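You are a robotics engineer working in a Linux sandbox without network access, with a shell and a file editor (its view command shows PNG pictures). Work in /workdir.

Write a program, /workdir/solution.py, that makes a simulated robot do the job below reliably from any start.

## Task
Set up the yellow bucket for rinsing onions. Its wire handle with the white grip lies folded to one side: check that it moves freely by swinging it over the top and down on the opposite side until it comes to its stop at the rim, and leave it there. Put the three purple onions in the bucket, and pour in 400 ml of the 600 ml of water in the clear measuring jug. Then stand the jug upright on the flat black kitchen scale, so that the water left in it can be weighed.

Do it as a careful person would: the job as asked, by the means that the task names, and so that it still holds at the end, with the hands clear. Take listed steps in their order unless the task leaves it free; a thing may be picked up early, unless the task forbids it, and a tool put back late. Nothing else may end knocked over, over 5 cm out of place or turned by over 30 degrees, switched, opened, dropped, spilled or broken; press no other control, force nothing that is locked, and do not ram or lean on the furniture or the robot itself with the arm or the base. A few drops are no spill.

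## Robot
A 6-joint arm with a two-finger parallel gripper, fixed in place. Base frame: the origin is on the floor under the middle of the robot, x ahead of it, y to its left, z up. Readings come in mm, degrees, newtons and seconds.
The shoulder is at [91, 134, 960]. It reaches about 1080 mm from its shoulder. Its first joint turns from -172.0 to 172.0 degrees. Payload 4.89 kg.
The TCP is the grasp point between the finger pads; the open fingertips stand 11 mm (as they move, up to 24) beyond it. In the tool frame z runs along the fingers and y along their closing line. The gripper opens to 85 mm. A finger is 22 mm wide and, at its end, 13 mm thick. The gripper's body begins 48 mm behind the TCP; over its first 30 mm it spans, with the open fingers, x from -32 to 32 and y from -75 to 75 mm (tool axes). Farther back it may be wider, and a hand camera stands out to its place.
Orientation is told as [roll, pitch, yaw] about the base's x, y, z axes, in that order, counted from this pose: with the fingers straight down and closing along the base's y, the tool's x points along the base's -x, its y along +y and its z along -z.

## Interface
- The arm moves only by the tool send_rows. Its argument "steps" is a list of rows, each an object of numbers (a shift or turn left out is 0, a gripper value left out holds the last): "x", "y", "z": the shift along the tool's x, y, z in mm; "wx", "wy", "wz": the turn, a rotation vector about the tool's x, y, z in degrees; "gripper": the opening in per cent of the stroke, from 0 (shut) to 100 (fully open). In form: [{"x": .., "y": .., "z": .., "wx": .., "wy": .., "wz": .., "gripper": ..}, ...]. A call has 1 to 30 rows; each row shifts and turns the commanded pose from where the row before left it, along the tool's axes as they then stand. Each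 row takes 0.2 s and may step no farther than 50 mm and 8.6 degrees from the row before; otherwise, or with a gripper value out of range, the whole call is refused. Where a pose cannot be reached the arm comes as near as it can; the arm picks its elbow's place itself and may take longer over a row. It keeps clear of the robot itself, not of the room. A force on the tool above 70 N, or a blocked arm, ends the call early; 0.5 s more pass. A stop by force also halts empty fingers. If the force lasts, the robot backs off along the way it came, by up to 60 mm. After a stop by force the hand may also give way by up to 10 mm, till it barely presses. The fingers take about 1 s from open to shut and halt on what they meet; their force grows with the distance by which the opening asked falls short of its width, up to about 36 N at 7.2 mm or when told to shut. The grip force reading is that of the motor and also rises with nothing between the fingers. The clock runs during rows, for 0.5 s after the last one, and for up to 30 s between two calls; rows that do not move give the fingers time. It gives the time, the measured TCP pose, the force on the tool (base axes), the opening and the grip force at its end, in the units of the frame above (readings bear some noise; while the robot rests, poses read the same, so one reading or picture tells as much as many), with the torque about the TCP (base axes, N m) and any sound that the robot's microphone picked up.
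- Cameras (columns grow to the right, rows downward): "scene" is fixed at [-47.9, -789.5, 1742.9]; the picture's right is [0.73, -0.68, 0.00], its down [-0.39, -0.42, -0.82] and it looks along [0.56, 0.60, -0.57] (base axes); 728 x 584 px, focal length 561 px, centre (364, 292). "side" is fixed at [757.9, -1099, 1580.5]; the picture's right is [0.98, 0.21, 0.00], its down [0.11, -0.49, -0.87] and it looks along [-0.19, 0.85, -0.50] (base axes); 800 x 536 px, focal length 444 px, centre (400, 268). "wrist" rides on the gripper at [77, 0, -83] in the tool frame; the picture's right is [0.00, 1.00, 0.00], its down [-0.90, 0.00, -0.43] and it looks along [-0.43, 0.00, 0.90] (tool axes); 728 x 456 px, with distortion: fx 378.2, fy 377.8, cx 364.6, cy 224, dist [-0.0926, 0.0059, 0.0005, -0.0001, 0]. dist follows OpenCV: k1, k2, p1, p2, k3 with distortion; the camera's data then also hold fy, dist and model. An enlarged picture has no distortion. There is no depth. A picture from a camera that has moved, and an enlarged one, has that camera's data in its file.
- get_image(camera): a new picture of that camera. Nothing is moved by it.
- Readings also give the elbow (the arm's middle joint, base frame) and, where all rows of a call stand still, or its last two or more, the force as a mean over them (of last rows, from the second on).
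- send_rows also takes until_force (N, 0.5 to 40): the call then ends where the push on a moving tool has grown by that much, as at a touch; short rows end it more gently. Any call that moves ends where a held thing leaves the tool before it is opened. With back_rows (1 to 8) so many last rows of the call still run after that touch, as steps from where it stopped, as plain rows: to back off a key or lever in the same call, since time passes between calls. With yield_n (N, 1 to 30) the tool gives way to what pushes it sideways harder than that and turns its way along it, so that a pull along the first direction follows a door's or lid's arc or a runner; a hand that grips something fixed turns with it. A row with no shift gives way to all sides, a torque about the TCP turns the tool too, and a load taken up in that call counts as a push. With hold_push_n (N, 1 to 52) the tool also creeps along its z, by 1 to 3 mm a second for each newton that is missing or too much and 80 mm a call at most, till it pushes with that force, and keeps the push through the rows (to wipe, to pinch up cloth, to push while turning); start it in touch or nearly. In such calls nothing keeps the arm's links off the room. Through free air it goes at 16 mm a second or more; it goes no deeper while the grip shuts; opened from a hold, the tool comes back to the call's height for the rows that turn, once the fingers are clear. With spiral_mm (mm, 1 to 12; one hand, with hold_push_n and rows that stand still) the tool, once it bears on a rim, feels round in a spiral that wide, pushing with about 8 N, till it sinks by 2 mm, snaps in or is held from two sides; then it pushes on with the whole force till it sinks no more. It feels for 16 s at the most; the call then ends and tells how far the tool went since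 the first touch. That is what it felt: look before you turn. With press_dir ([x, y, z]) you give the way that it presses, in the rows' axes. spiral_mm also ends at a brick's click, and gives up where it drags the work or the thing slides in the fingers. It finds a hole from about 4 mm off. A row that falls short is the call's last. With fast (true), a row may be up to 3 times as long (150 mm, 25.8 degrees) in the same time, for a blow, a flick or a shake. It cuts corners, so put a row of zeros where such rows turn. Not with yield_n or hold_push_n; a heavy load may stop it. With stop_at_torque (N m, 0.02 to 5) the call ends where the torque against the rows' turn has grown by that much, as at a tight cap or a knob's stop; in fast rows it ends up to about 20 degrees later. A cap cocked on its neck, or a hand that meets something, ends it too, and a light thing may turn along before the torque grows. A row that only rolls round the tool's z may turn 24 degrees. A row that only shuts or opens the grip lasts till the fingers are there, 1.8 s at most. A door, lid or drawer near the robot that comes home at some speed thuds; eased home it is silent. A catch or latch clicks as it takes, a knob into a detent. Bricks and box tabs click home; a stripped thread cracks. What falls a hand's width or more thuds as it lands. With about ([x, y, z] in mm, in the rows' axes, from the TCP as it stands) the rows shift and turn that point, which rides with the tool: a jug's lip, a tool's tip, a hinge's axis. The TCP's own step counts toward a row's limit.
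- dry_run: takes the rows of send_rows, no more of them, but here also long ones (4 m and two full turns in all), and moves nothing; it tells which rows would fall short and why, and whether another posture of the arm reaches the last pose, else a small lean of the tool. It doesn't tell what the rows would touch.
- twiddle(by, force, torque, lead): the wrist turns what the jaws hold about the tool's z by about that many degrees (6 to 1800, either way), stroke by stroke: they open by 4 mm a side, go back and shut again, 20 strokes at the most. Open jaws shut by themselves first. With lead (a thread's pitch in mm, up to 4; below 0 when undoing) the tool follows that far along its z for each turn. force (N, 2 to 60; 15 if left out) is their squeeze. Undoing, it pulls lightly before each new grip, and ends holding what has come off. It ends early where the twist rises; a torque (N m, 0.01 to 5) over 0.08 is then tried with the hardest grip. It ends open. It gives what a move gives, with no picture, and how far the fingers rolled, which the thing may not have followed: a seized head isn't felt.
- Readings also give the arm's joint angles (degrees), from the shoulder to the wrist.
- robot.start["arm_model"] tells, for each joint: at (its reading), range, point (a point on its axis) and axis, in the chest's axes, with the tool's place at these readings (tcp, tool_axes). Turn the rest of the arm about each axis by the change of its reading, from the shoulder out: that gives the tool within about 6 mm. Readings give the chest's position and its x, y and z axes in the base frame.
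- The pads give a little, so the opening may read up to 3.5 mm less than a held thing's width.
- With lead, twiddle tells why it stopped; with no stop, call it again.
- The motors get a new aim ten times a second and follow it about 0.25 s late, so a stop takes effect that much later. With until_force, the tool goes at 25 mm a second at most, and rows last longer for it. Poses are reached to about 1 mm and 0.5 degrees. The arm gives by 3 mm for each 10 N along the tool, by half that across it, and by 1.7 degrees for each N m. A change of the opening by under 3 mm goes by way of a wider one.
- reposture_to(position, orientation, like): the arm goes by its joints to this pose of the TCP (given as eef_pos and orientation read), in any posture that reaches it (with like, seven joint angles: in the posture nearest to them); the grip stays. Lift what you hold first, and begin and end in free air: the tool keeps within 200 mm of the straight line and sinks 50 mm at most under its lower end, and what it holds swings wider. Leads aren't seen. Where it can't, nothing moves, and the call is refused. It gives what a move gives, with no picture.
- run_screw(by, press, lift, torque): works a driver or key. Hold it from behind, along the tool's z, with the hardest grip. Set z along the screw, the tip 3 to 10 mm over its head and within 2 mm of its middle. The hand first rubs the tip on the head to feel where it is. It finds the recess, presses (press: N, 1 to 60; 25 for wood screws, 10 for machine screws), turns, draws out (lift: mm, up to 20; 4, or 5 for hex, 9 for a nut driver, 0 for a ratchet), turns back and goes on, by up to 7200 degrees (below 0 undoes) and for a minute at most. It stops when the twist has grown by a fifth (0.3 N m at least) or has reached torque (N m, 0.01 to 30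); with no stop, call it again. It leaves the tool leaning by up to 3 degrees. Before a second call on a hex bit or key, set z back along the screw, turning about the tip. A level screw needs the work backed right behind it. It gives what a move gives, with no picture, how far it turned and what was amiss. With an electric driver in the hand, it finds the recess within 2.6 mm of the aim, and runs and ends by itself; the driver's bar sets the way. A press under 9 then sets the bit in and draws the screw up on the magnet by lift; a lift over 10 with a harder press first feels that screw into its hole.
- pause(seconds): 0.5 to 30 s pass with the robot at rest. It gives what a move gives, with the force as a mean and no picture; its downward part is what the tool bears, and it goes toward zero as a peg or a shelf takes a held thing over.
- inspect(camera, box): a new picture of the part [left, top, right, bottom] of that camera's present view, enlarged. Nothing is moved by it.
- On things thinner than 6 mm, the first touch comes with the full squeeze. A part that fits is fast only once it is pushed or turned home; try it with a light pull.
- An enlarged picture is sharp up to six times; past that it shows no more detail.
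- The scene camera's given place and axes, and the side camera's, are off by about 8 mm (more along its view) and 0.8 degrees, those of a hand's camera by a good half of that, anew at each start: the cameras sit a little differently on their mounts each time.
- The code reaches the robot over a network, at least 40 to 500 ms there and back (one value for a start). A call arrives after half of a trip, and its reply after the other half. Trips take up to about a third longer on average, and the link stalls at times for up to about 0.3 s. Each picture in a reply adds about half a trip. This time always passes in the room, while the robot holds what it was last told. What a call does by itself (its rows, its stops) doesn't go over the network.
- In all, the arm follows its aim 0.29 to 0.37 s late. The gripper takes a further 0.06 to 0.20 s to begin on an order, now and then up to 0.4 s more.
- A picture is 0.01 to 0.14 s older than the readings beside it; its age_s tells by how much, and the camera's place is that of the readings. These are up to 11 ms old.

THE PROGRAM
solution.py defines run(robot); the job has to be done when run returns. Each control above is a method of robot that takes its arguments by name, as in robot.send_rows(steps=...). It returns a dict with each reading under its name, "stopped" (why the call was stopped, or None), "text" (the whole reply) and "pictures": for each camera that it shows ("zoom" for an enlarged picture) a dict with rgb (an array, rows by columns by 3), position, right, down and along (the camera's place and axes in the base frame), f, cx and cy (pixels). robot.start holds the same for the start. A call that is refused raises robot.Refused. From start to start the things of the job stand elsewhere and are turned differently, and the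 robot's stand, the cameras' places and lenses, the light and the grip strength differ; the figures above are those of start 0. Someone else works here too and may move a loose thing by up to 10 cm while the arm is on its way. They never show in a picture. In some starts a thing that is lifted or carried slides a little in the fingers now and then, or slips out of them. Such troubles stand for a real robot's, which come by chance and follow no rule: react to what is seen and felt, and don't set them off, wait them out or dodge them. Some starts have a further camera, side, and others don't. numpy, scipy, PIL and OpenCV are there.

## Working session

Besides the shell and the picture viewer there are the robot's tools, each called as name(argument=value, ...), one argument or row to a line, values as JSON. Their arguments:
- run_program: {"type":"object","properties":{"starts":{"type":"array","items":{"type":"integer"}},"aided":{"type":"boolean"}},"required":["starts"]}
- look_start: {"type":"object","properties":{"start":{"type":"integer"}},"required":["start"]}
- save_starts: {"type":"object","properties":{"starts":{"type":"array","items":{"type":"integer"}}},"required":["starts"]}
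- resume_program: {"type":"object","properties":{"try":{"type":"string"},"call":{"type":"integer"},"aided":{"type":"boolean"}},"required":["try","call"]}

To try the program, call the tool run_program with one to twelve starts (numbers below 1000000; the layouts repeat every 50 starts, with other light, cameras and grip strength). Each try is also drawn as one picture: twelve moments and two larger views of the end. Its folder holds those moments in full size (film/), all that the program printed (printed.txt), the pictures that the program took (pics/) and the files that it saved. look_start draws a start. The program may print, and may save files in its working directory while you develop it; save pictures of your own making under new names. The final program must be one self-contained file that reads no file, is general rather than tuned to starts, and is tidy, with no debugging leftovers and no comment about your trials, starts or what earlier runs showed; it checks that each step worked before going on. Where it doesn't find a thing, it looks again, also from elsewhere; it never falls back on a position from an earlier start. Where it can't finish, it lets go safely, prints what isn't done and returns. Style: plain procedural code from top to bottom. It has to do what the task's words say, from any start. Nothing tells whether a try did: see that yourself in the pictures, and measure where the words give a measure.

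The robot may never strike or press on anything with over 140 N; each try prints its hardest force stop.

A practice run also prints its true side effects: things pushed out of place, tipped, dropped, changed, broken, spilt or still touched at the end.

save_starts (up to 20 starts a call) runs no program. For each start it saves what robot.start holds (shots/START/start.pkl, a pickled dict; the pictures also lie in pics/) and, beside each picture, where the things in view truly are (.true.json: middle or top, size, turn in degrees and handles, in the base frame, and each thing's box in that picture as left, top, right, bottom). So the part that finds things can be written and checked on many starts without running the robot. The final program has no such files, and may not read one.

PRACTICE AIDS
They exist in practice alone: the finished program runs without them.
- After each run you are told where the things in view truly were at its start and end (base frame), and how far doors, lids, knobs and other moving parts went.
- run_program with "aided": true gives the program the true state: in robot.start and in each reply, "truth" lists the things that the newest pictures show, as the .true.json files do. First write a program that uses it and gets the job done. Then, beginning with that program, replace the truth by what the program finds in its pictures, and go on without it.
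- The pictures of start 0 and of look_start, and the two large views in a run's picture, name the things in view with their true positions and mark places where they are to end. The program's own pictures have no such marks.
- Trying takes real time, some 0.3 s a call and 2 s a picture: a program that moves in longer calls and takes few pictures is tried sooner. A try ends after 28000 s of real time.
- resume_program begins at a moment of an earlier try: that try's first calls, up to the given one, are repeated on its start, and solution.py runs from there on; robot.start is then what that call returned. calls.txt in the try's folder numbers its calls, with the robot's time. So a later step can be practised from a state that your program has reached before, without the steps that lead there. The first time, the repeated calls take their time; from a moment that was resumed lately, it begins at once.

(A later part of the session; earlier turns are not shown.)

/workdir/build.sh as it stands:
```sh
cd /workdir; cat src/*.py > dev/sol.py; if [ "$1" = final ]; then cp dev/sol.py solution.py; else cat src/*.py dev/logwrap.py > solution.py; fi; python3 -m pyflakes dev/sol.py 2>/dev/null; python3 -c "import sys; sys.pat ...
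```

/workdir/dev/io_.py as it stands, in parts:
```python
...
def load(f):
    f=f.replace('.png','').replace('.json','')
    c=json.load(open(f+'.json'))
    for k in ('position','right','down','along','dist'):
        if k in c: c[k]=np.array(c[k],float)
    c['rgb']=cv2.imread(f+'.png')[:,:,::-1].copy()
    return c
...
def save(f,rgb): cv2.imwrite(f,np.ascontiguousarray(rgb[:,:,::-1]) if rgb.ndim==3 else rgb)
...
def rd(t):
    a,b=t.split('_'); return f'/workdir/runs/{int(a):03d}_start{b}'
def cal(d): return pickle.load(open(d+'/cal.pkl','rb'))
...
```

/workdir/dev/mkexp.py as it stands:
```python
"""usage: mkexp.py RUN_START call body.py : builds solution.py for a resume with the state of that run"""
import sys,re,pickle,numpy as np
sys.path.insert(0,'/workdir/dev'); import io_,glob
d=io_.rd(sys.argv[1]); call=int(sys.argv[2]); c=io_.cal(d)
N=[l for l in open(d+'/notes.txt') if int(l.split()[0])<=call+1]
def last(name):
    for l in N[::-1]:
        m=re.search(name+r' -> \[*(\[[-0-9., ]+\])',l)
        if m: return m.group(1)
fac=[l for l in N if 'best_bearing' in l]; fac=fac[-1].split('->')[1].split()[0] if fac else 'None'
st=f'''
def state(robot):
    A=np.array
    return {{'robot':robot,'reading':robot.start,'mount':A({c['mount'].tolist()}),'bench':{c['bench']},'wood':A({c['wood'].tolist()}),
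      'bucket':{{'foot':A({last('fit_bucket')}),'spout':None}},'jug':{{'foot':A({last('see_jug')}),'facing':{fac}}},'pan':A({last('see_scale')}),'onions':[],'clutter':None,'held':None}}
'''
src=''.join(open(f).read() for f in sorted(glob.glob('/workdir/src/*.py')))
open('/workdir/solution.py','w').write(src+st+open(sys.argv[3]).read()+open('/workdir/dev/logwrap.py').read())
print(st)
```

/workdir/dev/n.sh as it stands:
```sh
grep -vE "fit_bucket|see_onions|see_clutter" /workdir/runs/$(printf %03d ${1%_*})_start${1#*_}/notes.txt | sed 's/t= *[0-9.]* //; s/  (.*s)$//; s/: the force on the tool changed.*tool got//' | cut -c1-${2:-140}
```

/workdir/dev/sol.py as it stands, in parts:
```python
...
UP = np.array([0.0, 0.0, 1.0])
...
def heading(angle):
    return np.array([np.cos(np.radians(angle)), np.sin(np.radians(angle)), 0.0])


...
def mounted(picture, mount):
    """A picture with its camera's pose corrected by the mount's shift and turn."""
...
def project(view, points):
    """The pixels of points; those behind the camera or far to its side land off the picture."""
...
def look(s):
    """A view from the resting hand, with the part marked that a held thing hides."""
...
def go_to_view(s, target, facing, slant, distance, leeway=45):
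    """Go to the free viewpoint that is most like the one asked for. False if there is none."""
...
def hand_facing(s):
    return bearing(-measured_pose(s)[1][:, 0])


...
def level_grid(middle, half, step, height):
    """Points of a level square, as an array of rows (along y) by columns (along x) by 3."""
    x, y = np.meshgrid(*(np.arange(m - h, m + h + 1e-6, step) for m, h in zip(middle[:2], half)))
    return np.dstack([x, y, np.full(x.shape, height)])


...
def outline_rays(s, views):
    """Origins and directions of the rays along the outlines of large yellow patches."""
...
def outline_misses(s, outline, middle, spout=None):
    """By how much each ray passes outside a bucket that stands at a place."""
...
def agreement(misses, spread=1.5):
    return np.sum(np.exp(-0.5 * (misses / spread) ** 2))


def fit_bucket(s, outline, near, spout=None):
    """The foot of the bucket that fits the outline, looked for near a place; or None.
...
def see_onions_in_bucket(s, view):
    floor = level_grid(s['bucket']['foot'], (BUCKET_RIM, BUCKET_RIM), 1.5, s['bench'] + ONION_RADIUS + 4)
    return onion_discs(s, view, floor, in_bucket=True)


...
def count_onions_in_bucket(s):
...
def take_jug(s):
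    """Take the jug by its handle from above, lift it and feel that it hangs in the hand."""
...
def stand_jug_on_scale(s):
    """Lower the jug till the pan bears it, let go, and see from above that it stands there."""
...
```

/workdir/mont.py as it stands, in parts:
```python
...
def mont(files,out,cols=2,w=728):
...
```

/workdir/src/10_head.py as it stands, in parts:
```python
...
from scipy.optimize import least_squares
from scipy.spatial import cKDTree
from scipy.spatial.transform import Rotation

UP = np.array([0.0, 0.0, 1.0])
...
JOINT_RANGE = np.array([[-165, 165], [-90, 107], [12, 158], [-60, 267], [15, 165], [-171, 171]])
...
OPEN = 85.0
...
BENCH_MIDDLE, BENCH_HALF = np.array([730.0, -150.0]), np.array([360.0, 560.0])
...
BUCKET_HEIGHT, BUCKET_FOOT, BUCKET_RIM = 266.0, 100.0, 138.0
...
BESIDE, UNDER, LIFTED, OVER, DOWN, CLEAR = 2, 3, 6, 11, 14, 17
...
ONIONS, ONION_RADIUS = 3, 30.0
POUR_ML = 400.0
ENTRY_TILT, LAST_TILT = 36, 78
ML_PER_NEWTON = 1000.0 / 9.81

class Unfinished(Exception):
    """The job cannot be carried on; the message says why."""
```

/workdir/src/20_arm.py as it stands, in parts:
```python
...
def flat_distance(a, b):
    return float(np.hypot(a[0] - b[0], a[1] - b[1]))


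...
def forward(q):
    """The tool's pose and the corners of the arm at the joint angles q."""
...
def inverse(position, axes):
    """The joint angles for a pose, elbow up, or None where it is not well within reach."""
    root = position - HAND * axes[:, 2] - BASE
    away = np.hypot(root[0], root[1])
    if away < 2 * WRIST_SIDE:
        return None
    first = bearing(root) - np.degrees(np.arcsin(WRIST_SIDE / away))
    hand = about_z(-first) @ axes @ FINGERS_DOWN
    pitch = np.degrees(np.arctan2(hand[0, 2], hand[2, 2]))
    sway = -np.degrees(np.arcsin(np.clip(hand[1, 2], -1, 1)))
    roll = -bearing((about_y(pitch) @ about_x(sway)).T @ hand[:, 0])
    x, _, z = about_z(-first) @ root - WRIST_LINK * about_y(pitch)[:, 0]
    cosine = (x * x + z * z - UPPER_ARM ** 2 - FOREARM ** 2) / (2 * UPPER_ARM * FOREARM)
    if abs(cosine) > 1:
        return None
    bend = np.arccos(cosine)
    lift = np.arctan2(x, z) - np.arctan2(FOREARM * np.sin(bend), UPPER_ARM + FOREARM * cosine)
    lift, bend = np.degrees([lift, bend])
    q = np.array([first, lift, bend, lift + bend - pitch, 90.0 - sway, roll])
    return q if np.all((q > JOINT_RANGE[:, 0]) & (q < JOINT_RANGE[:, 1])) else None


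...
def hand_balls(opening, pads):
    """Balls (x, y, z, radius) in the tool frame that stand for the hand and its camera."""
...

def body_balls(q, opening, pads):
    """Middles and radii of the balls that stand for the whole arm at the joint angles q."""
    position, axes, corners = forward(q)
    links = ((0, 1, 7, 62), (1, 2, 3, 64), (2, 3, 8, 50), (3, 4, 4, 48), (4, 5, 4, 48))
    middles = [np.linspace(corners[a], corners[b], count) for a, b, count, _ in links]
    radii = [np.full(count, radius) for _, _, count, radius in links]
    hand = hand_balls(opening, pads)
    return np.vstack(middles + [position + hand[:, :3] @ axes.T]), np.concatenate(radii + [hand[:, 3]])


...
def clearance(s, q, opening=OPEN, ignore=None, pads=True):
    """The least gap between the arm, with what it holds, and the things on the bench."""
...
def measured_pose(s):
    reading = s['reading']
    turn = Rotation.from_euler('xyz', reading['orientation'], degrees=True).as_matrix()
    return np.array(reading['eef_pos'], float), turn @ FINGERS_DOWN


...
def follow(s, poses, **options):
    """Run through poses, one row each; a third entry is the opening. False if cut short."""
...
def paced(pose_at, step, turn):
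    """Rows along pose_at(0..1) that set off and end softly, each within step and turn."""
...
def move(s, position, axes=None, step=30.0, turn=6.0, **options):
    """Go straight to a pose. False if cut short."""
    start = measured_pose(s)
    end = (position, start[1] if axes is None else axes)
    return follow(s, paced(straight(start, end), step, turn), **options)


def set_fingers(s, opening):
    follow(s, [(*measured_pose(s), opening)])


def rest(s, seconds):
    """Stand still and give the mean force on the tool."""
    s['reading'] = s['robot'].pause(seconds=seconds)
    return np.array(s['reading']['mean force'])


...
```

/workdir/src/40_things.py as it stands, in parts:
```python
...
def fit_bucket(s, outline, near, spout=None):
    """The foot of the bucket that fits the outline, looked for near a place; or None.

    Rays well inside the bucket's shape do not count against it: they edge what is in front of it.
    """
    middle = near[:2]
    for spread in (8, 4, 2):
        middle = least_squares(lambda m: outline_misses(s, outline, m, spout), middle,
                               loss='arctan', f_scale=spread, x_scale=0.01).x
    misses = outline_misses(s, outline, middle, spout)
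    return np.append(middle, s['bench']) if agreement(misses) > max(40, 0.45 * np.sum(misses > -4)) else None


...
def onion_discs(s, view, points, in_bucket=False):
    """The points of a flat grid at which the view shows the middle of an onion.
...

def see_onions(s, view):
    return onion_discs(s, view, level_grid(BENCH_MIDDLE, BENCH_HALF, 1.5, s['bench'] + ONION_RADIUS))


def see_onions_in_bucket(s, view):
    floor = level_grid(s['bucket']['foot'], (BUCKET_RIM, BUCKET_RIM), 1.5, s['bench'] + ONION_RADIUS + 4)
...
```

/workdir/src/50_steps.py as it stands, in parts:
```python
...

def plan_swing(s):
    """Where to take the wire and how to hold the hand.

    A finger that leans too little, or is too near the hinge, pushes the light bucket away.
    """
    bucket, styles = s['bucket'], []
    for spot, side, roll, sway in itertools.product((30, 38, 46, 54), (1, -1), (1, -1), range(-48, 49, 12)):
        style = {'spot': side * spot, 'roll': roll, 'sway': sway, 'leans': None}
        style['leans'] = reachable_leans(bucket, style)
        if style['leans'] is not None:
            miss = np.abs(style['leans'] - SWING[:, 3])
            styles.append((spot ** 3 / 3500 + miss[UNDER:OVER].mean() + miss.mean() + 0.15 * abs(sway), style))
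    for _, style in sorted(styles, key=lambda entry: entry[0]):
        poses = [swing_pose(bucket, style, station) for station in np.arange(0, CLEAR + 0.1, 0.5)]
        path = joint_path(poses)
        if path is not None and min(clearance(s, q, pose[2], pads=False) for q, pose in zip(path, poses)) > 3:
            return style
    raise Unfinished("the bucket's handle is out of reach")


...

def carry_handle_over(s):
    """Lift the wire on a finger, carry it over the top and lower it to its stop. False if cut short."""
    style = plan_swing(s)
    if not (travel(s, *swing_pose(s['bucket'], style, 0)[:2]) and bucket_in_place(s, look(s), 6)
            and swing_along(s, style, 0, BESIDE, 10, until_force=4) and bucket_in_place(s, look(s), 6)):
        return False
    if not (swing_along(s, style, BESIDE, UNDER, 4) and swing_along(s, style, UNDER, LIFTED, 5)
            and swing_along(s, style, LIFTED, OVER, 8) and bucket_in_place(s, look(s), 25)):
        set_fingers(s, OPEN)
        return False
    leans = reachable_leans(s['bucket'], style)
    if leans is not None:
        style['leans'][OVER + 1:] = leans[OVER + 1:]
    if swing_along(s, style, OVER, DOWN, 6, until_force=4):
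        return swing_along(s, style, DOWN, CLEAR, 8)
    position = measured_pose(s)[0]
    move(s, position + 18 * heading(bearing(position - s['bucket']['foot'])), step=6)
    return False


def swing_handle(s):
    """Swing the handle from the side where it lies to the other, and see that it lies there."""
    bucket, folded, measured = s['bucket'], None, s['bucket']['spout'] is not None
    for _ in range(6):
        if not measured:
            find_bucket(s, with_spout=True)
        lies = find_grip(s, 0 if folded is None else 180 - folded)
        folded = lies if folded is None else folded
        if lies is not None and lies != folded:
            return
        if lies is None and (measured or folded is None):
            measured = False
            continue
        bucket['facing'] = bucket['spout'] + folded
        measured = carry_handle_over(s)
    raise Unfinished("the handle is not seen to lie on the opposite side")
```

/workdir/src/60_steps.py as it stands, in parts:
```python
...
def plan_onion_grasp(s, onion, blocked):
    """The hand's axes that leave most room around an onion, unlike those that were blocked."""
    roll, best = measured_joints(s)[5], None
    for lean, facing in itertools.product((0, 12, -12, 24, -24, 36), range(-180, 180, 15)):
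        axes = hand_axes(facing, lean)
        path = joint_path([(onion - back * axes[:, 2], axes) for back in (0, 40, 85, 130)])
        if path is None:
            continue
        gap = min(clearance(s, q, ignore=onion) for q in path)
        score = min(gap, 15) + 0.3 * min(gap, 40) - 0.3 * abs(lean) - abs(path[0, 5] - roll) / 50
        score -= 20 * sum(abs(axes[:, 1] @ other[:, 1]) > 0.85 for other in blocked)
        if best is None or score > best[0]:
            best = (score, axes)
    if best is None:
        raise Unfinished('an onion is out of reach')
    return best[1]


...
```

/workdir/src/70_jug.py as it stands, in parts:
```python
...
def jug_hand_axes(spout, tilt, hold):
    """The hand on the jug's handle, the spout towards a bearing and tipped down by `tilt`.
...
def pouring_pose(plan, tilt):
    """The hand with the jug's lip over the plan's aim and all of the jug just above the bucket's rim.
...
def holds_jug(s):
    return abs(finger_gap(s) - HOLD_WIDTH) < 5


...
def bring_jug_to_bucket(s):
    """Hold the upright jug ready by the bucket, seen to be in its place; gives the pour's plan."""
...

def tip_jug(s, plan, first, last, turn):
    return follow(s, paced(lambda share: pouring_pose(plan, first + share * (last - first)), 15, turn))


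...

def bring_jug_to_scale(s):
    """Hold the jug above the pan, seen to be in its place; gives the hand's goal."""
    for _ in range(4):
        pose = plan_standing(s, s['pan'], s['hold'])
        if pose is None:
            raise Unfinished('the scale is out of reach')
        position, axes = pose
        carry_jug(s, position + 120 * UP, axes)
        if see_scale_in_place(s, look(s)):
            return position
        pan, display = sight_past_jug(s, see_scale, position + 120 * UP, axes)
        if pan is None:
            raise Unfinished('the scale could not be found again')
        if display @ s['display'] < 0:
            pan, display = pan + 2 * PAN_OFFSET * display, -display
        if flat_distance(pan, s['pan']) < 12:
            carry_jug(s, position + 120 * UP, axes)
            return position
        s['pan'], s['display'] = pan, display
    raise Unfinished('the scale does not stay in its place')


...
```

```bash
cd /workdir; cat dev/plan_all.py dev/io_.py dev/t_b.py dev/truthdata.py; cat runs/031_start55/calls.txt | sed -n 18,26p
```

```text
import sys,time; sys.path.insert(0,'/workdir/dev')
import numpy as np,sol,truthdata
rng=np.random.default_rng(int(sys.argv[2]) if len(sys.argv)>2 else 0); D=float(sys.argv[1])
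def shift(): return D*sol.heading(rng.uniform(0,360))
for st in range(50):
    s=truthdata.things(st); s['pan']=s['scale']; s['reading']={'joint angles':[0,0,0,60,60,90,0]}
    s['bucket']['foot']+=shift(); s['jug']['foot']+=shift(); s['onions']=[o+shift() for o in s['onions']]
    out=[st]; t=time.time()
    sol.travel=lambda s,p,a,**k:(p,a)
    for side in (0,180):
        f=s['bucket']['facing']+side; g=sol.grip_middle(s['bucket'],f); r=sol.go_to_view(s,g,f+180,25,230,90)
        if r:
            c=r[0]+r[1]@sol.CAMERA_PLACE-g; out.append('g%.0f'%np.degrees(np.arctan2(c@sol.heading(f),c[2])))
        else: out.append('NOVIEW')
    if len(sys.argv)>3:
        try: sol.plan_swing(s)
        except sol.Unfinished: out.append('NOSWING'+str(s['bucket']['foot'][:2].round())+str(round(s['bucket']['facing'])))
    for o in s['onions']:
        try:
            a=sol.plan_onion_grasp(s,o,[]); out.append('o%.0f'%sol.clearance(s,sol.inverse(o,a),ignore=o))
        except sol.Unfinished: out.append('NOONION'+str(o[:2].round()))
    s['onions']=[]; s['held']=np.array([[0,0,3,33]])
    try: out.append('r%.0f'%(sol.plan_release(s)[0][2]-900))
    except sol.Unfinished: out.append('NOREL')
    s['held']=None
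    try:
        h=sol.plan_hold(s); s['held']=sol.jug_balls(h); s['jug']=None; p=sol.plan_pour(s,h); out+=[(h['slant'],h['roll']),(p['spout'],round(sol.flat_distance(p['aim'],s['bucket']['foot']))) if p else 'NOPOUR']
    except sol.Unfinished: out.append('NOHOLD'+str(s['bucket']['foot'][:2].round())+str(s['jug']['foot'][:2].round()))
    print(*out,'%.1fs'%(time.time()-t),end='\n')
import json,cv2,numpy as np,glob,os
def load(f):
    f=f.replace('.png','').replace('.json','')
    c=json.load(open(f+'.json'))
    for k in ('position','right','down','along','dist'):
        if k in c: c[k]=np.array(c[k],float)
    c['rgb']=cv2.imread(f+'.png')[:,:,::-1].copy()
    return c
def run_dir(n): return glob.glob(f'/workdir/runs/{n:03d}_*')[0]
def pic(n,k): return load(glob.glob(run_dir(n)+f'/pics/{k:03d}_*.png')[0])
def save(f,rgb): cv2.imwrite(f,np.ascontiguousarray(rgb[:,:,::-1]) if rgb.ndim==3 else rgb)
import pickle
def by_call(d):
    L=pickle.load(open(d+'/log.pkl','rb')); calls=[i for i,l in enumerate(L) if l[0]=='get_image' and l[1]['camera']=='wrist']
    return dict(zip(calls,sorted(glob.glob(d+'/pics/*wrist.png'))[1:]))
def rd(t):
    a,b=t.split('_'); return f'/workdir/runs/{int(a):03d}_start{b}'
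def cal(d): return pickle.load(open(d+'/cal.pkl','rb'))
def V(r,c):
    import sol
    d=rd(r); s=cal(d); B=by_call(d); return s,sol.mounted(load(B[min(B,key=lambda k:abs(k-c))] if c>0 else list(B.values())[c]),s['mount'])
import sys; sys.path.insert(0,'/workdir/dev')
import io_,sol as S,sol_old as O,numpy as np,truthdata,pickle,glob
n=0;st={}
for r in sys.argv[1:]:
    d=io_.rd(r); B=io_.by_call(d); T=truthdata.things(int(r.split('_')[1])); s=io_.cal(d)
    for c,f in B.items():
        v=S.mounted(io_.load(f),s['mount'])
        if len(S.outline_rays(s,[v])[0])<80: continue
        k=tuple('-' if x is None else 'ok' if S.flat_distance(x,T['bucket']['foot'])<12 else 'BAD' for x in (O.see_bucket(s,[v])[0],S.see_bucket(s,[v])[0]))
        st[k]=st.get(k,0)+1
        if k[0]!=k[1] or 'BAD' in k: print(r,c,k,end='; ')
print(st)
import json,numpy as np
def things(s):
    t=json.load(open(f'/workdir/shots/{s%50}/pics/000_scene.true.json'))['things']
    g=lambda n:[o for o in t if o['name']==n]
    b=g('bucket')[0]; j=g('measuring jug')[0]; a=np.radians(j['yaw'])
    return dict(bucket={'foot':np.array(b['centre'][:2]+[900.]),'facing':(b['yaw']+90+180)%360-180},
      jug={'foot':np.array(j['centre'][:2]+[900.])-15*np.array([np.cos(a),np.sin(a),0]),'facing':j['yaw']},
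      onions=[np.array(o['centre']) for o in g('red onion')],scale=np.array(g('kitchen scale pan')[0]['top']),bench=900.,clutter=None,held=None)
18 44.7 s get_image
19 55.1 s send_rows
20 57.2 s send_rows
21 58.3 s pause
22 58.4 s get_image
23 62.8 s send_rows
24 62.9 s dry_run
25 63.0 s dry_run
26 63.1 s dry_run
```

View /workdir/runs/031_start55/pics/029_wrist.png

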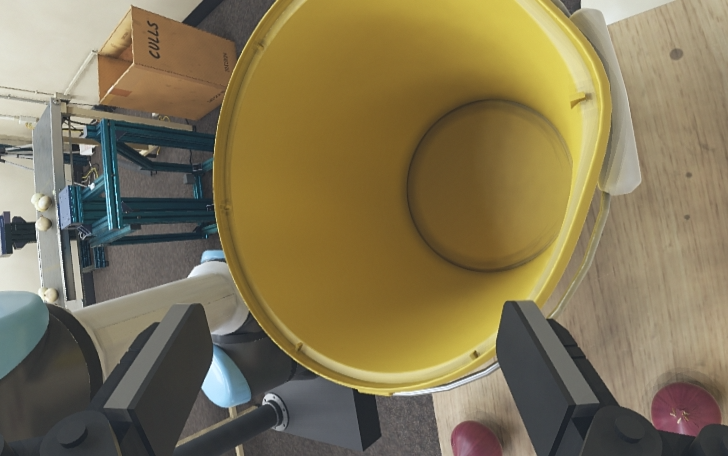

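```bash
cd /workdir; cat > dev/dbg_b.py <<'E'
import sys; sys.path.insert(0,'dev')
import io_,sol as S,numpy as np,cv2
s=io_.cal(io_.rd('28_55')); v=S.mounted(io_.load('runs/031_start55/pics/029_wrist.png'),s['mount'])
o=S.outline_rays(s,[v]); print(len(o[0]))
near=np.array([512.6,216.2,899.9])
f=S.fit_bucket(s,o,near,-1.); print(f)
im=v['rgb'].copy(); im2=im.copy()
for img,p in ((im,near),(im2,f)):
    m=S.outline_misses(s,o,p,-1.); print(S.agreement(m),S.agreement(m,3),np.sum(m>-4))
    px=S.project(v,o[0]+100*o[1])
    for q,k in zip(px,m): cv2.circle(img,tuple(int(x) for x in q),2,(0,255,0) if abs(k)<1.5 else (255,0,0) if k>0 else (0,0,255),-1)
    ring=p+np.array([138*S.heading(a)+264*S.UP for a in range(0,360,2)])
    cv2.polylines(img,[S.project(v,ring).astype(np.int32)],True,(255,0,255),1)
io_.save('m.png',np.vstack([im,im2]))
E
python3 dev/dbg_b.py
```

```text
332
[503.96058439 213.56300231 899.9067176 ]
154.66139757671957 193.22843524324875 199
138.98525978159907 209.423233785603 215
```

View /workdir/m.png

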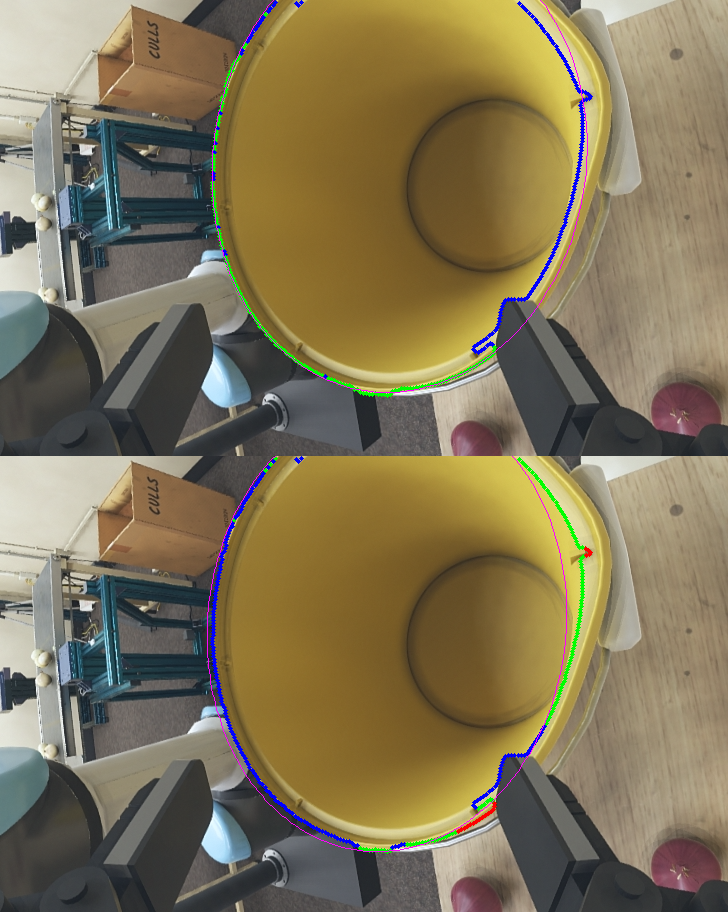

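```bash
cd /workdir; python3 - <<'E'
import re
def sub(f,a,b):
    t=open('src/'+f).read(); assert t.count(a)==1,(f,a,t.count(a)); open('src/'+f,'w').write(t.replace(a,b))

sub('20_arm.py','''    return q if np.all((q > JOINT_RANGE[:, 0]) & (q < JOINT_RANGE[:, 1])) else None
''','''    return q if np.all((q > JOINT_RANGE[:, 0]) & (q < JOINT_RANGE[:, 1])) and hand_clears_forearm(q) else None
''')
sub('20_arm.py','''def body_balls(q, opening, pads):''','''def hand_clears_forearm(q):
    """Whether the hand keeps off the forearm, which it can reach only with the wrist folded far back."""
    if 60 < q[3] < 200:
        return True
    (position, axes, corners), hand = forward(q), hand_balls(OPEN, True)
    gaps = cdist(position + hand[:, :3] @ axes.T, np.linspace(corners[2], corners[3], 25)) - hand[:, 3:]
    return gaps.min() > 54


def body_balls(q, opening, pads):''')
sub('10_head.py','from scipy.spatial import cKDTree\n','from scipy.spatial import cKDTree\nfrom scipy.spatial.distance import cdist\n')
sub('10_head.py','ENTRY_TILT, LAST_TILT = 36, 78\n','ENTRY_TILT, FIRST_TILT, LAST_TILT, ML_PER_DEGREE = 36, 56, 78, 28.0\n')

sub('40_things.py','''    middle = near[:2]
    for spread in (8, 4, 2):
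        middle = least_squares(lambda m: outline_misses(s, outline, m, spout), middle,
                               loss='arctan', f_scale=spread, x_scale=0.01).x
    misses = outline_misses(s, outline, middle, spout)
''','''    fits = []
    for spreads in ((8, 4, 2), (2,)):
        middle = near[:2]
        for spread in spreads:
            middle = least_squares(lambda m: outline_misses(s, outline, m, spout), middle,
                                   loss='arctan', f_scale=spread, x_scale=0.01).x
        fits.append((middle, outline_misses(s, outline, middle, spout)))
    middle, misses = max(fits, key=lambda fit: agreement(fit[1]))
''')
sub('40_things.py','''def see_onions(s, view):
    return onion_discs(s, view, level_grid(BENCH_MIDDLE, BENCH_HALF, 1.5, s['bench'] + ONION_RADIUS))
''','''def see_onions(s, view):
    """The onions that lie on the bench, outside the bucket."""
    onions = onion_discs(s, view, level_grid(BENCH_MIDDLE, BENCH_HALF, 1.5, s['bench'] + ONION_RADIUS))
    return [onion for onion in onions if not s['bucket'] or flat_distance(onion, s['bucket']['foot']) > BUCKET_FOOT]
''')

sub('50_steps.py','''def plan_swing(s):
    """Where to take the wire and how to hold the hand.
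''','''def plan_swing(s, tried):
    """Where to take the wire and how to hold the hand, unlike the ways that were tried at this place.
''')
sub('50_steps.py','''            styles.append((spot ** 3 / 3500 + miss[UNDER:OVER].mean() + miss.mean() + 0.15 * abs(sway), style))
''','''            cost = spot ** 3 / 3500 + miss[UNDER:OVER].mean() + miss.mean() + 0.15 * abs(sway)
            cost += 8 * sum(flat_distance(foot, bucket['foot']) < 10 and side * other['spot'] > 0 and roll == other['roll']
                            for foot, other in tried)
            styles.append((cost, style))
''')
sub('50_steps.py','''def carry_handle_over(s):
    """Lift the wire on a finger, carry it over the top and lower it to its stop. False if cut short."""
    style = plan_swing(s)
''','''def carry_handle_over(s, tried):
    """Lift the wire on a finger, carry it over the top and lower it to its stop. False if cut short."""
    style = plan_swing(s, tried)
    tried.append((s['bucket']['foot'], style))
''')
sub('50_steps.py','''        set_fingers(s, OPEN)
        return False
''','''        set_fingers(s, OPEN)
        position, axes = measured_pose(s)
        move(s, position - 50 * axes[:, 2], step=10)
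        return False
''')
sub('50_steps.py','''    bucket, folded, measured = s['bucket'], None, s['bucket']['spout'] is not None
''','''    bucket, folded, tried, measured = s['bucket'], None, [], s['bucket']['spout'] is not None
''')
sub('50_steps.py','measured = carry_handle_over(s)','measured = carry_handle_over(s, tried)')

sub('60_steps.py','''        if path is None:
            continue
        gap =''','''        if path is None or clearance(s, path[-1]) < 5:
            continue
        gap =''')

t=open('src/70_jug.py').read()
a=t.index('def tip_jug('); b=t.index('def bring_jug_to_scale')
t=t[:a]+'''def tip_jug(s, plan, last, turn):
    """Tip the jug on or back to a tilt, a few rows at a time. False if cut short."""
    jug_axes = measured_pose(s)[1] @ jug_hand_axes(plan['spout'], 0, plan['hold']).T
    first = np.degrees(np.arctan2(jug_axes[:, 2] @ heading(plan['spout']), jug_axes[2, 2]))
    tilts = [first, ENTRY_TILT, last] if (first - ENTRY_TILT) * (last - ENTRY_TILT) < -50 else [first, last]
    for start, end in zip(tilts, tilts[1:]):
        poses = paced(lambda share: pouring_pose(plan, start + share * (end - start)), 15, turn)
        count = len(poses) if max(start, end) <= ENTRY_TILT else 8
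        if not all(follow(s, poses[row:row + count]) for row in range(0, len(poses), count)):
            return False
    return True


def pour(s):
    """Pour in ever smaller helpings, and weigh the jug after each, till the hand bears POUR_ML less."""
    plan = bring_jug_to_bucket(s)
    full, tilt, poured = load(s, 20), FIRST_TILT, 0.0
    try:
        for _ in range(9):
            if not tip_jug(s, plan, tilt, 1.5):
                break
            for _ in range(3):
                rest(s, 1)
            tip_jug(s, plan, tilt - 12, 2.5)
            rest(s, 1)
            poured = full - load(s, 8 if tilt == FIRST_TILT else 20)
            if poured > POUR_ML - 9 or not holds_jug(s):
                break
            tilt = min(tilt + np.clip((POUR_ML - poured) / ML_PER_DEGREE - 0.6, 0.1, 6), LAST_TILT)
    finally:
        tip_jug(s, plan, 0, 3)
    if not holds_jug(s):
        raise Unfinished('the jug slipped out of the hand')
    if poured < POUR_ML - 25:
        raise Unfinished(f'only {poured:.0f} ml were poured')
    return poured


'''+t[b:]
open('src/70_jug.py','w').write(t)
E
sed -i "s/sol.plan_swing(s)/out.append({k:v for k,v in sol.plan_swing(s,[]).items() if k!='leans'})/; s/h\['slant'\]/h['lean']/" dev/plan_all.py
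sed -i "s/'pan':A({last('see_scale')}),/'pan':A({last('see_scale')}),'display':A([-1.,0,0]),/" dev/mkexp.py
sh build.sh; time python3 dev/plan_all.py 0 0 s
```

```text
0 g15 g25 {'spot': -30, 'roll': 1, 'sway': 36} o46 o37 o82 r75 (0, 90) (-180, 10) 9.5s
1 g25 g24 {'spot': -30, 'roll': -1, 'sway': 0} o76 o48 o82 r75 (0, 90) (-160, 10) 8.6s
2 g15 g25 {'spot': -30, 'roll': 1, 'sway': 0} o34 o58 o55 r75 (0, 90) (-170, 10) 9.3s
3 g25 g25 {'spot': -30, 'roll': 1, 'sway': 0} o75 o45 o91 r75 (0, 90) (-170, 10) 9.5s
4 g25 g25 {'spot': -30, 'roll': 1, 'sway': 0} o28 o44 o93 r75 (0, 90) (-170, 10) 7.9s
5 g24 g25 {'spot': -30, 'roll': 1, 'sway': 0} o88 o42 o32 r75 (0, 90) (-170, 10) 8.7s
6 g25 g25 {'spot': -30, 'roll': -1, 'sway': 0} o51 o18 o88 r75 (0, 90) (-170, 10) 6.6s
7 g25 g22 {'spot': -30, 'roll': -1, 'sway': 0} o59 o41 o79 r75 (0, 90) (-180, 10) 5.4s
8 g15 g25 {'spot': -30, 'roll': 1, 'sway': 36} o40 o8 o52 r75 (0, 90) (170, 10) 6.9s
9 g22 g25 {'spot': 30, 'roll': 1, 'sway': 0} o51 o43 o51 r75 (0, 90) (-180, 10) 6.6s
10 g15 g25 {'spot': -30, 'roll': 1, 'sway': 0} o47 o56 o83 r75 (0, 90) (-170, 10) 8.5s
11 g25 g25 {'spot': 30, 'roll': 1, 'sway': 0} o73 o99 o63 r75 (0, 90) (-170, 10) 9.2s
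12 g15 g25 {'spot': 30, 'roll': 1, 'sway': -36} o73 o43 o39 r75 (0, 90) (-170, 10) 7.7s
13 g25 g25 {'spot': 30, 'roll': 1, 'sway': 0} o59 o42 o44 r75 (0, 90) (-170, 10) 8.6s
14 g15 g25 {'spot': -30, 'roll': 1, 'sway': 36} o58 o57 o47 r75 (0, 90) (-170, 10) 8.4s
15 g15 g25 {'spot': -30, 'roll': 1, 'sway': 12} o98 o76 o60 r75 (0, 90) (-170, 10) 8.6s
16 g15 g25 {'spot': -30, 'roll': 1, 'sway': 0} o49 o45 o28 r75 (0, 90) (-170, 10) 7.3s
17 g25 g7 {'spot': -30, 'roll': -1, 'sway': 0} o60 o43 o36 r75 (0, 90) (-170, 20) 5.5s
18 g15 g25 {'spot': 30, 'roll': 1, 'sway': 0} o47 o33 o57 r75 (0, 90) (-160, 10) 5.3s
19 g25 g25 {'spot': -30, 'roll': -1, 'sway': 0} o30 o57 o77 r75 (0, 90) (-180, 10) 7.1s
20 g22 g25 {'spot': 30, 'roll': 1, 'sway': 0} o92 o67 o48 r75 (0, 90) (-170, 10) 7.2s
21 g25 g15 {'spot': -30, 'roll': 1, 'sway': 12} o62 o37 o34 r75 (0, 90) (-180, 10) 8.8s
22 g25 g25 {'spot': -30, 'roll': -1, 'sway': 0} o42 o47 o59 r75 (0, 90) (-170, 10) 7.2s
23 g15 g25 {'spot': 30, 'roll': 1, 'sway': 0} o35 o48 o73 r75 (0, 90) (-170, 10) 6.8s
24 g25 g25 {'spot': 30, 'roll': 1, 'sway': 0} o50 o43 o64 r75 (8, -90) (-180, 10) 7.2s
25 g25 g25 {'spot': -30, 'roll': -1, 'sway': 0} o54 o59 o55 r75 (0, 90) (-170, 10) 8.4s
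26 g25 g25 {'spot': -30, 'roll': -1, 'sway': 0} o71 o41 o51 r75 (0, 90) (-170, 10) 7.3s
27 g24 g25 {'spot': -30, 'roll': 1, 'sway': 12} o45 o23 o57 r75 (0, 90) (-180, 10) 7.8s
28 g25 g25 {'spot': 30, 'roll': 1, 'sway': 0} o39 o47 o39 r75 (0, 90) (-170, 10) 7.6s
29 g25 g25 {'spot': -30, 'roll': -1, 'sway': 12} o37 o45 o42 r75 (0, 90) (-180, 10) 8.7s
30 g25 g15 {'spot': 30, 'roll': 1, 'sway': -24} o88 o51 o72 r75 (0, 90) (-170, 10) 12.2s
31 g15 g25 {'spot': -30, 'roll': 1, 'sway': 48} o72 o78 o76 r75 (0, 90) (-170, 10) 7.2s
32 g24 g25 {'spot': -30, 'roll': 1, 'sway': 0} o72 o42 o46 r75 (0, 90) (-160, 10) 7.4s
33 g22 g25 {'spot': 30, 'roll': 1, 'sway': 0} o115 o87 o51 r75 (0, 90) (-170, 10) 7.4s
34 g25 g25 {'spot': 30, 'roll': 1, 'sway': 0} o59 o45 o44 r75 (0, 90) (-170, 10) 7.3s
35 g15 g25 {'spot': -30, 'roll': 1, 'sway': 12} o17 o49 o35 r75 (0, 90) (-170, 10) 7.6s
36 g15 g25 {'spot': -30, 'roll': 1, 'sway': 48} o121 o75 o32 r75 (0, 90) (-160, 10) 7.5s
37 g15 g25 {'spot': 30, 'roll': 1, 'sway': -24} o69 o33 o20 r75 (0, 90) (-170, 10) 7.9s
38 g25 g15 {'spot': 30, 'roll': -1, 'sway': 36} o38 o38 o85 r75 (0, 90) (-180, 10) 8.3s
39 g25 g10 {'spot': -30, 'roll': 1, 'sway': 0} o110 o31 o38 r75 (0, 90) (-170, 10) 6.2s
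40 g25 g25 {'spot': 30, 'roll': 1, 'sway': 0} o42 o28 o71 r75 (0, 90) (-170, 10) 7.3s
41 g25 g15 {'spot': 30, 'roll': -1, 'sway': 36} o46 o37 o41 r75 (0, 90) (-180, 10) 8.4s
42 g15 g25 {'spot': -30, 'roll': 1, 'sway': 0} o45 o51 o42 r75 (0, 90) (-170, 10) 8.4s
43 g15 g25 {'spot': -30, 'roll': 1, 'sway': 24} o33 o44 o75 r75 (0, 90) (-160, 10) 9.8s
44 NOVIEW g25 {'spot': -30, 'roll': 1, 'sway': 48} o31 o79 o48 r75 (0, 90) (-170, 10) 7.9s
45 g25 g7 {'spot': -30, 'roll': 1, 'sway': 0} o78 o77 o108 r75 (0, 90) (-160, 10) 6.6s
46 g0 g25 {'spot': -30, 'roll': 1, 'sway': 36} o76 o78 o104 r75 (0, 90) (-170, 10) 6.5s
47 g25 g15 {'spot': 30, 'roll': -1, 'sway': 36} o103 o55 o23 r75 (0, 90) (-170, 10) 10.7s
48 g25 g15 {'spot': 30, 'roll': -1, 'sway': 24} o44 o57 o16 r75 (0, 90) (-180, 10) 9.0s
49 g15 g25 {'spot': -30, 'roll': 1, 'sway': 24} o67 o50 o72 r75 (0, 90) (-170, 10) 8.1s
real	6m35.251s
user	6m35.091s
sys	0m0.172s
```

```bash
cd /workdir; cat > dev/e6.py <<'E'
def run(robot):
    s=state(robot)
    print(count_onions_in_bucket(s))
    for turn in (0,60,60,60):
        go_to_view(s, s['bucket']['foot'] + ONION_RADIUS * UP, hand_facing(s) + turn, 0, 400, 180); see_onions_in_bucket(s,look(s))
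    take_jug(s); print(pour(s)); stand_jug_on_scale(s)
E
python3 dev/mkexp.py 28_62 130 dev/e6.py
```

```text
def state(robot):
    A=np.array
    return {'robot':robot,'reading':robot.start,'mount':A([-2.3473051426914826, -2.2253574983600646, -0.8185839805375393, -0.19686650682359133, 0.09228628854870952, -0.872543320009554]),'bench':899.6281228119999,'wood':A([185.0, 164.0, 132.0]),
      'bucket':{'foot':A([617.1, 217.8, 899.6]),'spout':None},'jug':{'foot':A([544.0, -237.5, 899.6]),'facing':None},'pan':A([563.0, -548.0, 918.6]),'display':A([-1.,0,0]),'onions':[],'clutter':None,'held':None}
```

resume_program(
  try="028_start62",
  call=130,
)

```text
start 62: the program ran to its end; ended at 617 s after 100 calls; force stops 0; side effects: bucket was pushed out of place; picture: runs/032_start62/film.png
truly, at the start (base frame, mm): bucket handle middle [700.0, 329.0, 1138.0], turned to -93.0 degrees (shut 93.0, open -93.0); red onion middle [488.0, -59.0, 932.0], turned -180.0 degrees; bucket middle [582.0, 268.0, 1032.0], turned -63.0 degrees; red onion middle [768.0, -261.0, 931.0], turned 163.0 degrees; red onion middle [803.0, -147.0, 926.0], turned 162.0 degrees; measuring jug middle [558.0, -240.0, 972.0], turned -11.0 degrees; kitchen scale pan top [562.0, -550.0, 918.0], turned -90.0 degrees
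truly, at the end (base frame, mm): bucket handle middle [721.0, 203.0, 1138.0], turned to -93.0 degrees (shut 93.0, open -93.0); red onion middle [626.0, 244.0, 936.0], turned -158.0 degrees; bucket middle [588.0, 200.0, 1032.0], turned -89.0 degrees; red onion middle [652.0, 254.0, 984.0], turned -180.0 degrees; red onion middle [546.0, 138.0, 932.0], turned 158.0 degrees; measuring jug middle [551.0, -535.0, 990.0], turned 132.0 degrees; kitchen scale pan top [562.0, -550.0, 918.0], turned -90.0 degrees; large sizing ring middle [760.0, -614.0, 949.0], turned 0.0 degrees; kitchen scale middle [544.0, -550.0, 909.0], turned -90.0 degrees; small sizing ring middle [605.0, -709.0, 936.0], turned 0.0 degrees; kitchen scale tare button middle [458.0, -605.0, 919.0], slid to -0.0 (shut 0.0, open 2.0); marker pen middle [774.0, -450.0, 909.0], turned -82.0 degrees; lid middle [924.0, -520.0, 996.0], turned -90.0 degrees; onion middle [766.0, -774.0, 941.0], turned 0.0 degrees; onion middle [832.0, -730.0, 944.0], turned 0.0 degrees; sample box middle [924.0, -520.0, 949.0], turned -90.0 degrees
truly, parts that move: bucket handle turns from 93 (shut) to -93 (open) degrees: -93 at the start, -93 to -4.3 on the way, -93 at the end; spray bottle trigger turns from 0 (shut) to 20 (open) degrees: -0 at the start, -0 to -0 on the way, -0 at the end; kitchen scale tare button slides from 0 (shut) to 2 (open) mm: -0 at the start, -0 to -0 on the way, -0 at the end; left packing bench drawer slides from 0 (shut) to 415 (open) mm: 0 at the start, 0 to 0 on the way, 0 at the end; right packing bench drawer slides from 0 (shut) to 415 (open) mm: 0 at the start, 0 to 0 on the way, 0 at the end
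2
392.45667686034653
```

```bash
cd /workdir; sh build.sh; cp runs/028_start62/cal.pkl runs/032_start62/; sh dev/n.sh 32_62 170; grep see_onions_in runs/032_start62/notes.txt; cat dev/v.py; ls runs/032_start62/pics | head -40
```

```text
   3 see_bucket -> [[589.5, 199.1, 899.6],2.7]
   6 see_bucket -> [[589.8, 200.2, 899.6],None]
   6 count_onions_in_bucket -> 2
  23 see_jug -> [544.0, -237.5, 899.6]
  26 see_jug -> [544.0, -237.5, 899.6]
  29 see_jug -> [544.0, -237.5, 899.6]
  29 best_bearing -> -10.8
  29 find_jug -> None
  29 plan_pour -> {aim:[599.6, 201.9, 899.6],pull:[-112.3, -42.4, -0.0],spout:-170,hold:{lean:0,roll:90,hover:120}}
  29 plan_hold -> {lean:0,roll:90,hover:120}
  32 see_jug -> [544.5, -237.0, 899.6]
  32 jug_in_place -> True
  35 see_jug -> [544.5, -237.0, 899.6]
  35 jug_in_place -> True
  39 load -> 781.9
  40 take_jug -> None
  40 plan_pour -> {aim:[599.6, 201.9, 899.6],pull:[-112.3, -42.4, -0.0],spout:-170,hold:{lean:0,roll:90,hover:120}}
  41 carry_jug -> None
  43 see_bucket -> [[589.6, 201.5, 899.6],0.6]
  43 sight_past_jug -> [[589.6, 201.5, 899.6],0.6]
  44 carry_jug -> None
  44 bring_jug_to_bucket -> {aim:[599.6, 201.9, 899.6],pull:[-112.3, -42.4, -0.0],spout:-170,hold:{lean:0,roll:90,hover:120}}
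  45 load -> 756.4
  46 SLOW send_rows 26 29s
  47 SLOW send_rows 8 63s
  48 SLOW send_rows 8 68s
  49 SLOW pause 1 66s
  50 SLOW pause 1 62s
  51 SLOW pause 1 82s
  52 SLOW send_rows 7 75s
  54 load -> 552.5
  55 SLOW send_rows 8 28s
  56 SLOW send_rows 6 49s
  57 SLOW pause 1 32s
  58 SLOW pause 1 29s
  60 SLOW send_rows 7 30s
  62 SLOW pause 20 25s
  62 load -> 420.0
  65 SLOW pause 1 33s
  66 SLOW pause 1 33s
  67 SLOW pause 1 32s
  68 SLOW send_rows 7 30s
  70 load -> 391.4
  73 SLOW pause 1 31s
  74 SLOW pause 1 36s
  75 SLOW pause 1 32s
  76 SLOW send_rows 7 36s
  78 load -> 374.1
  84 SLOW send_rows 7 26s
  86 load -> 363.9
  90 carry_jug -> None
  92 see_scale_in_place -> True
  94 STOP stopped in row 8 at [509.0, -489.3, 1033.7] gap 49.2
  95 lower -> True
 100 see_jug_on_pan -> True
   3 t=   0.0 see_onions_in_bucket -> [[634.6, 247.0, 933.6],[549.3, 141.2, 933.6]]  (0.0s)
   6 t=   0.0 see_onions_in_bucket -> [[635.0, 246.7, 933.6]]  (0.0s)
   9 t=   0.0 see_onions_in_bucket -> [[634.1, 245.6, 933.6]]  (0.0s)
  13 t=   0.0 see_onions_in_bucket -> [[634.3, 245.3, 933.6]]  (0.0s)
  16 t=   0.0 see_onions_in_bucket -> [[635.0, 245.4, 933.6]]  (0.0s)
  19 t=   0.0 see_onions_in_bucket -> [[632.9, 244.5, 933.6],[663.5, 269.3, 933.6]]  (0.0s)
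import sys; sys.path.insert(0,'/workdir/dev'); sys.path.insert(0,'/workdir')
import os
if os.path.exists("/workdir/m.png"): os.remove("/workdir/m.png")
import io_,mont
fs=[]
for a in sys.argv[3:]:
    r,cs=a.split(':'); B=io_.by_call(io_.rd(r)); fs+=[B[min(B,key=lambda k:abs(k-int(c)))] if int(c)>0 else list(B.values())[int(c)] for c in cs.split(',')]
mont.mont(fs,'/workdir/m.png',int(sys.argv[1]),int(sys.argv[2]))
164_wrist.json
164_wrist.png
167_wrist.json
167_wrist.png
170_wrist.json
170_wrist.png
175_wrist.json
175_wrist.png
178_wrist.json
178_wrist.png
181_wrist.json
181_wrist.png
186_wrist.json
186_wrist.png
189_wrist.json
189_wrist.png
192_wrist.json
192_wrist.png
196_wrist.json
196_wrist.png
199_wrist.json
199_wrist.png
208_wrist.json
208_wrist.png
263_wrist.json
263_wrist.png
272_wrist.json
272_wrist.png
```

View /workdir/runs/032_start62/film.png

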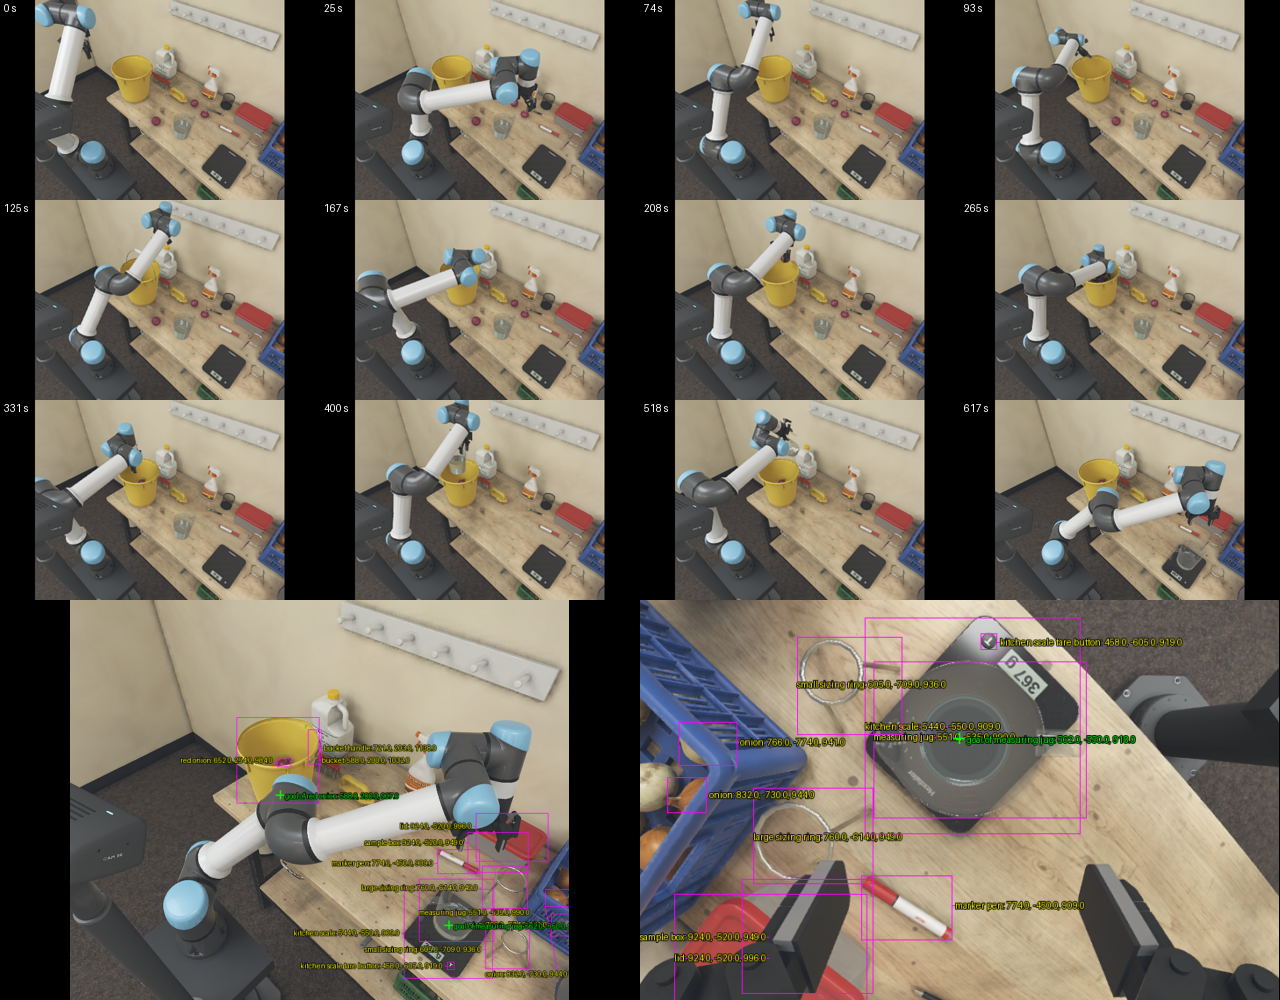

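```bash
cd /workdir; python3 - <<'E'
import sys; sys.path.insert(0,'.'); import mont,glob
mont.mont(sorted(glob.glob('runs/032_start62/pics/*wrist.png'))[:6],'m.png',3,620)
E
```

```text
(no output)
```

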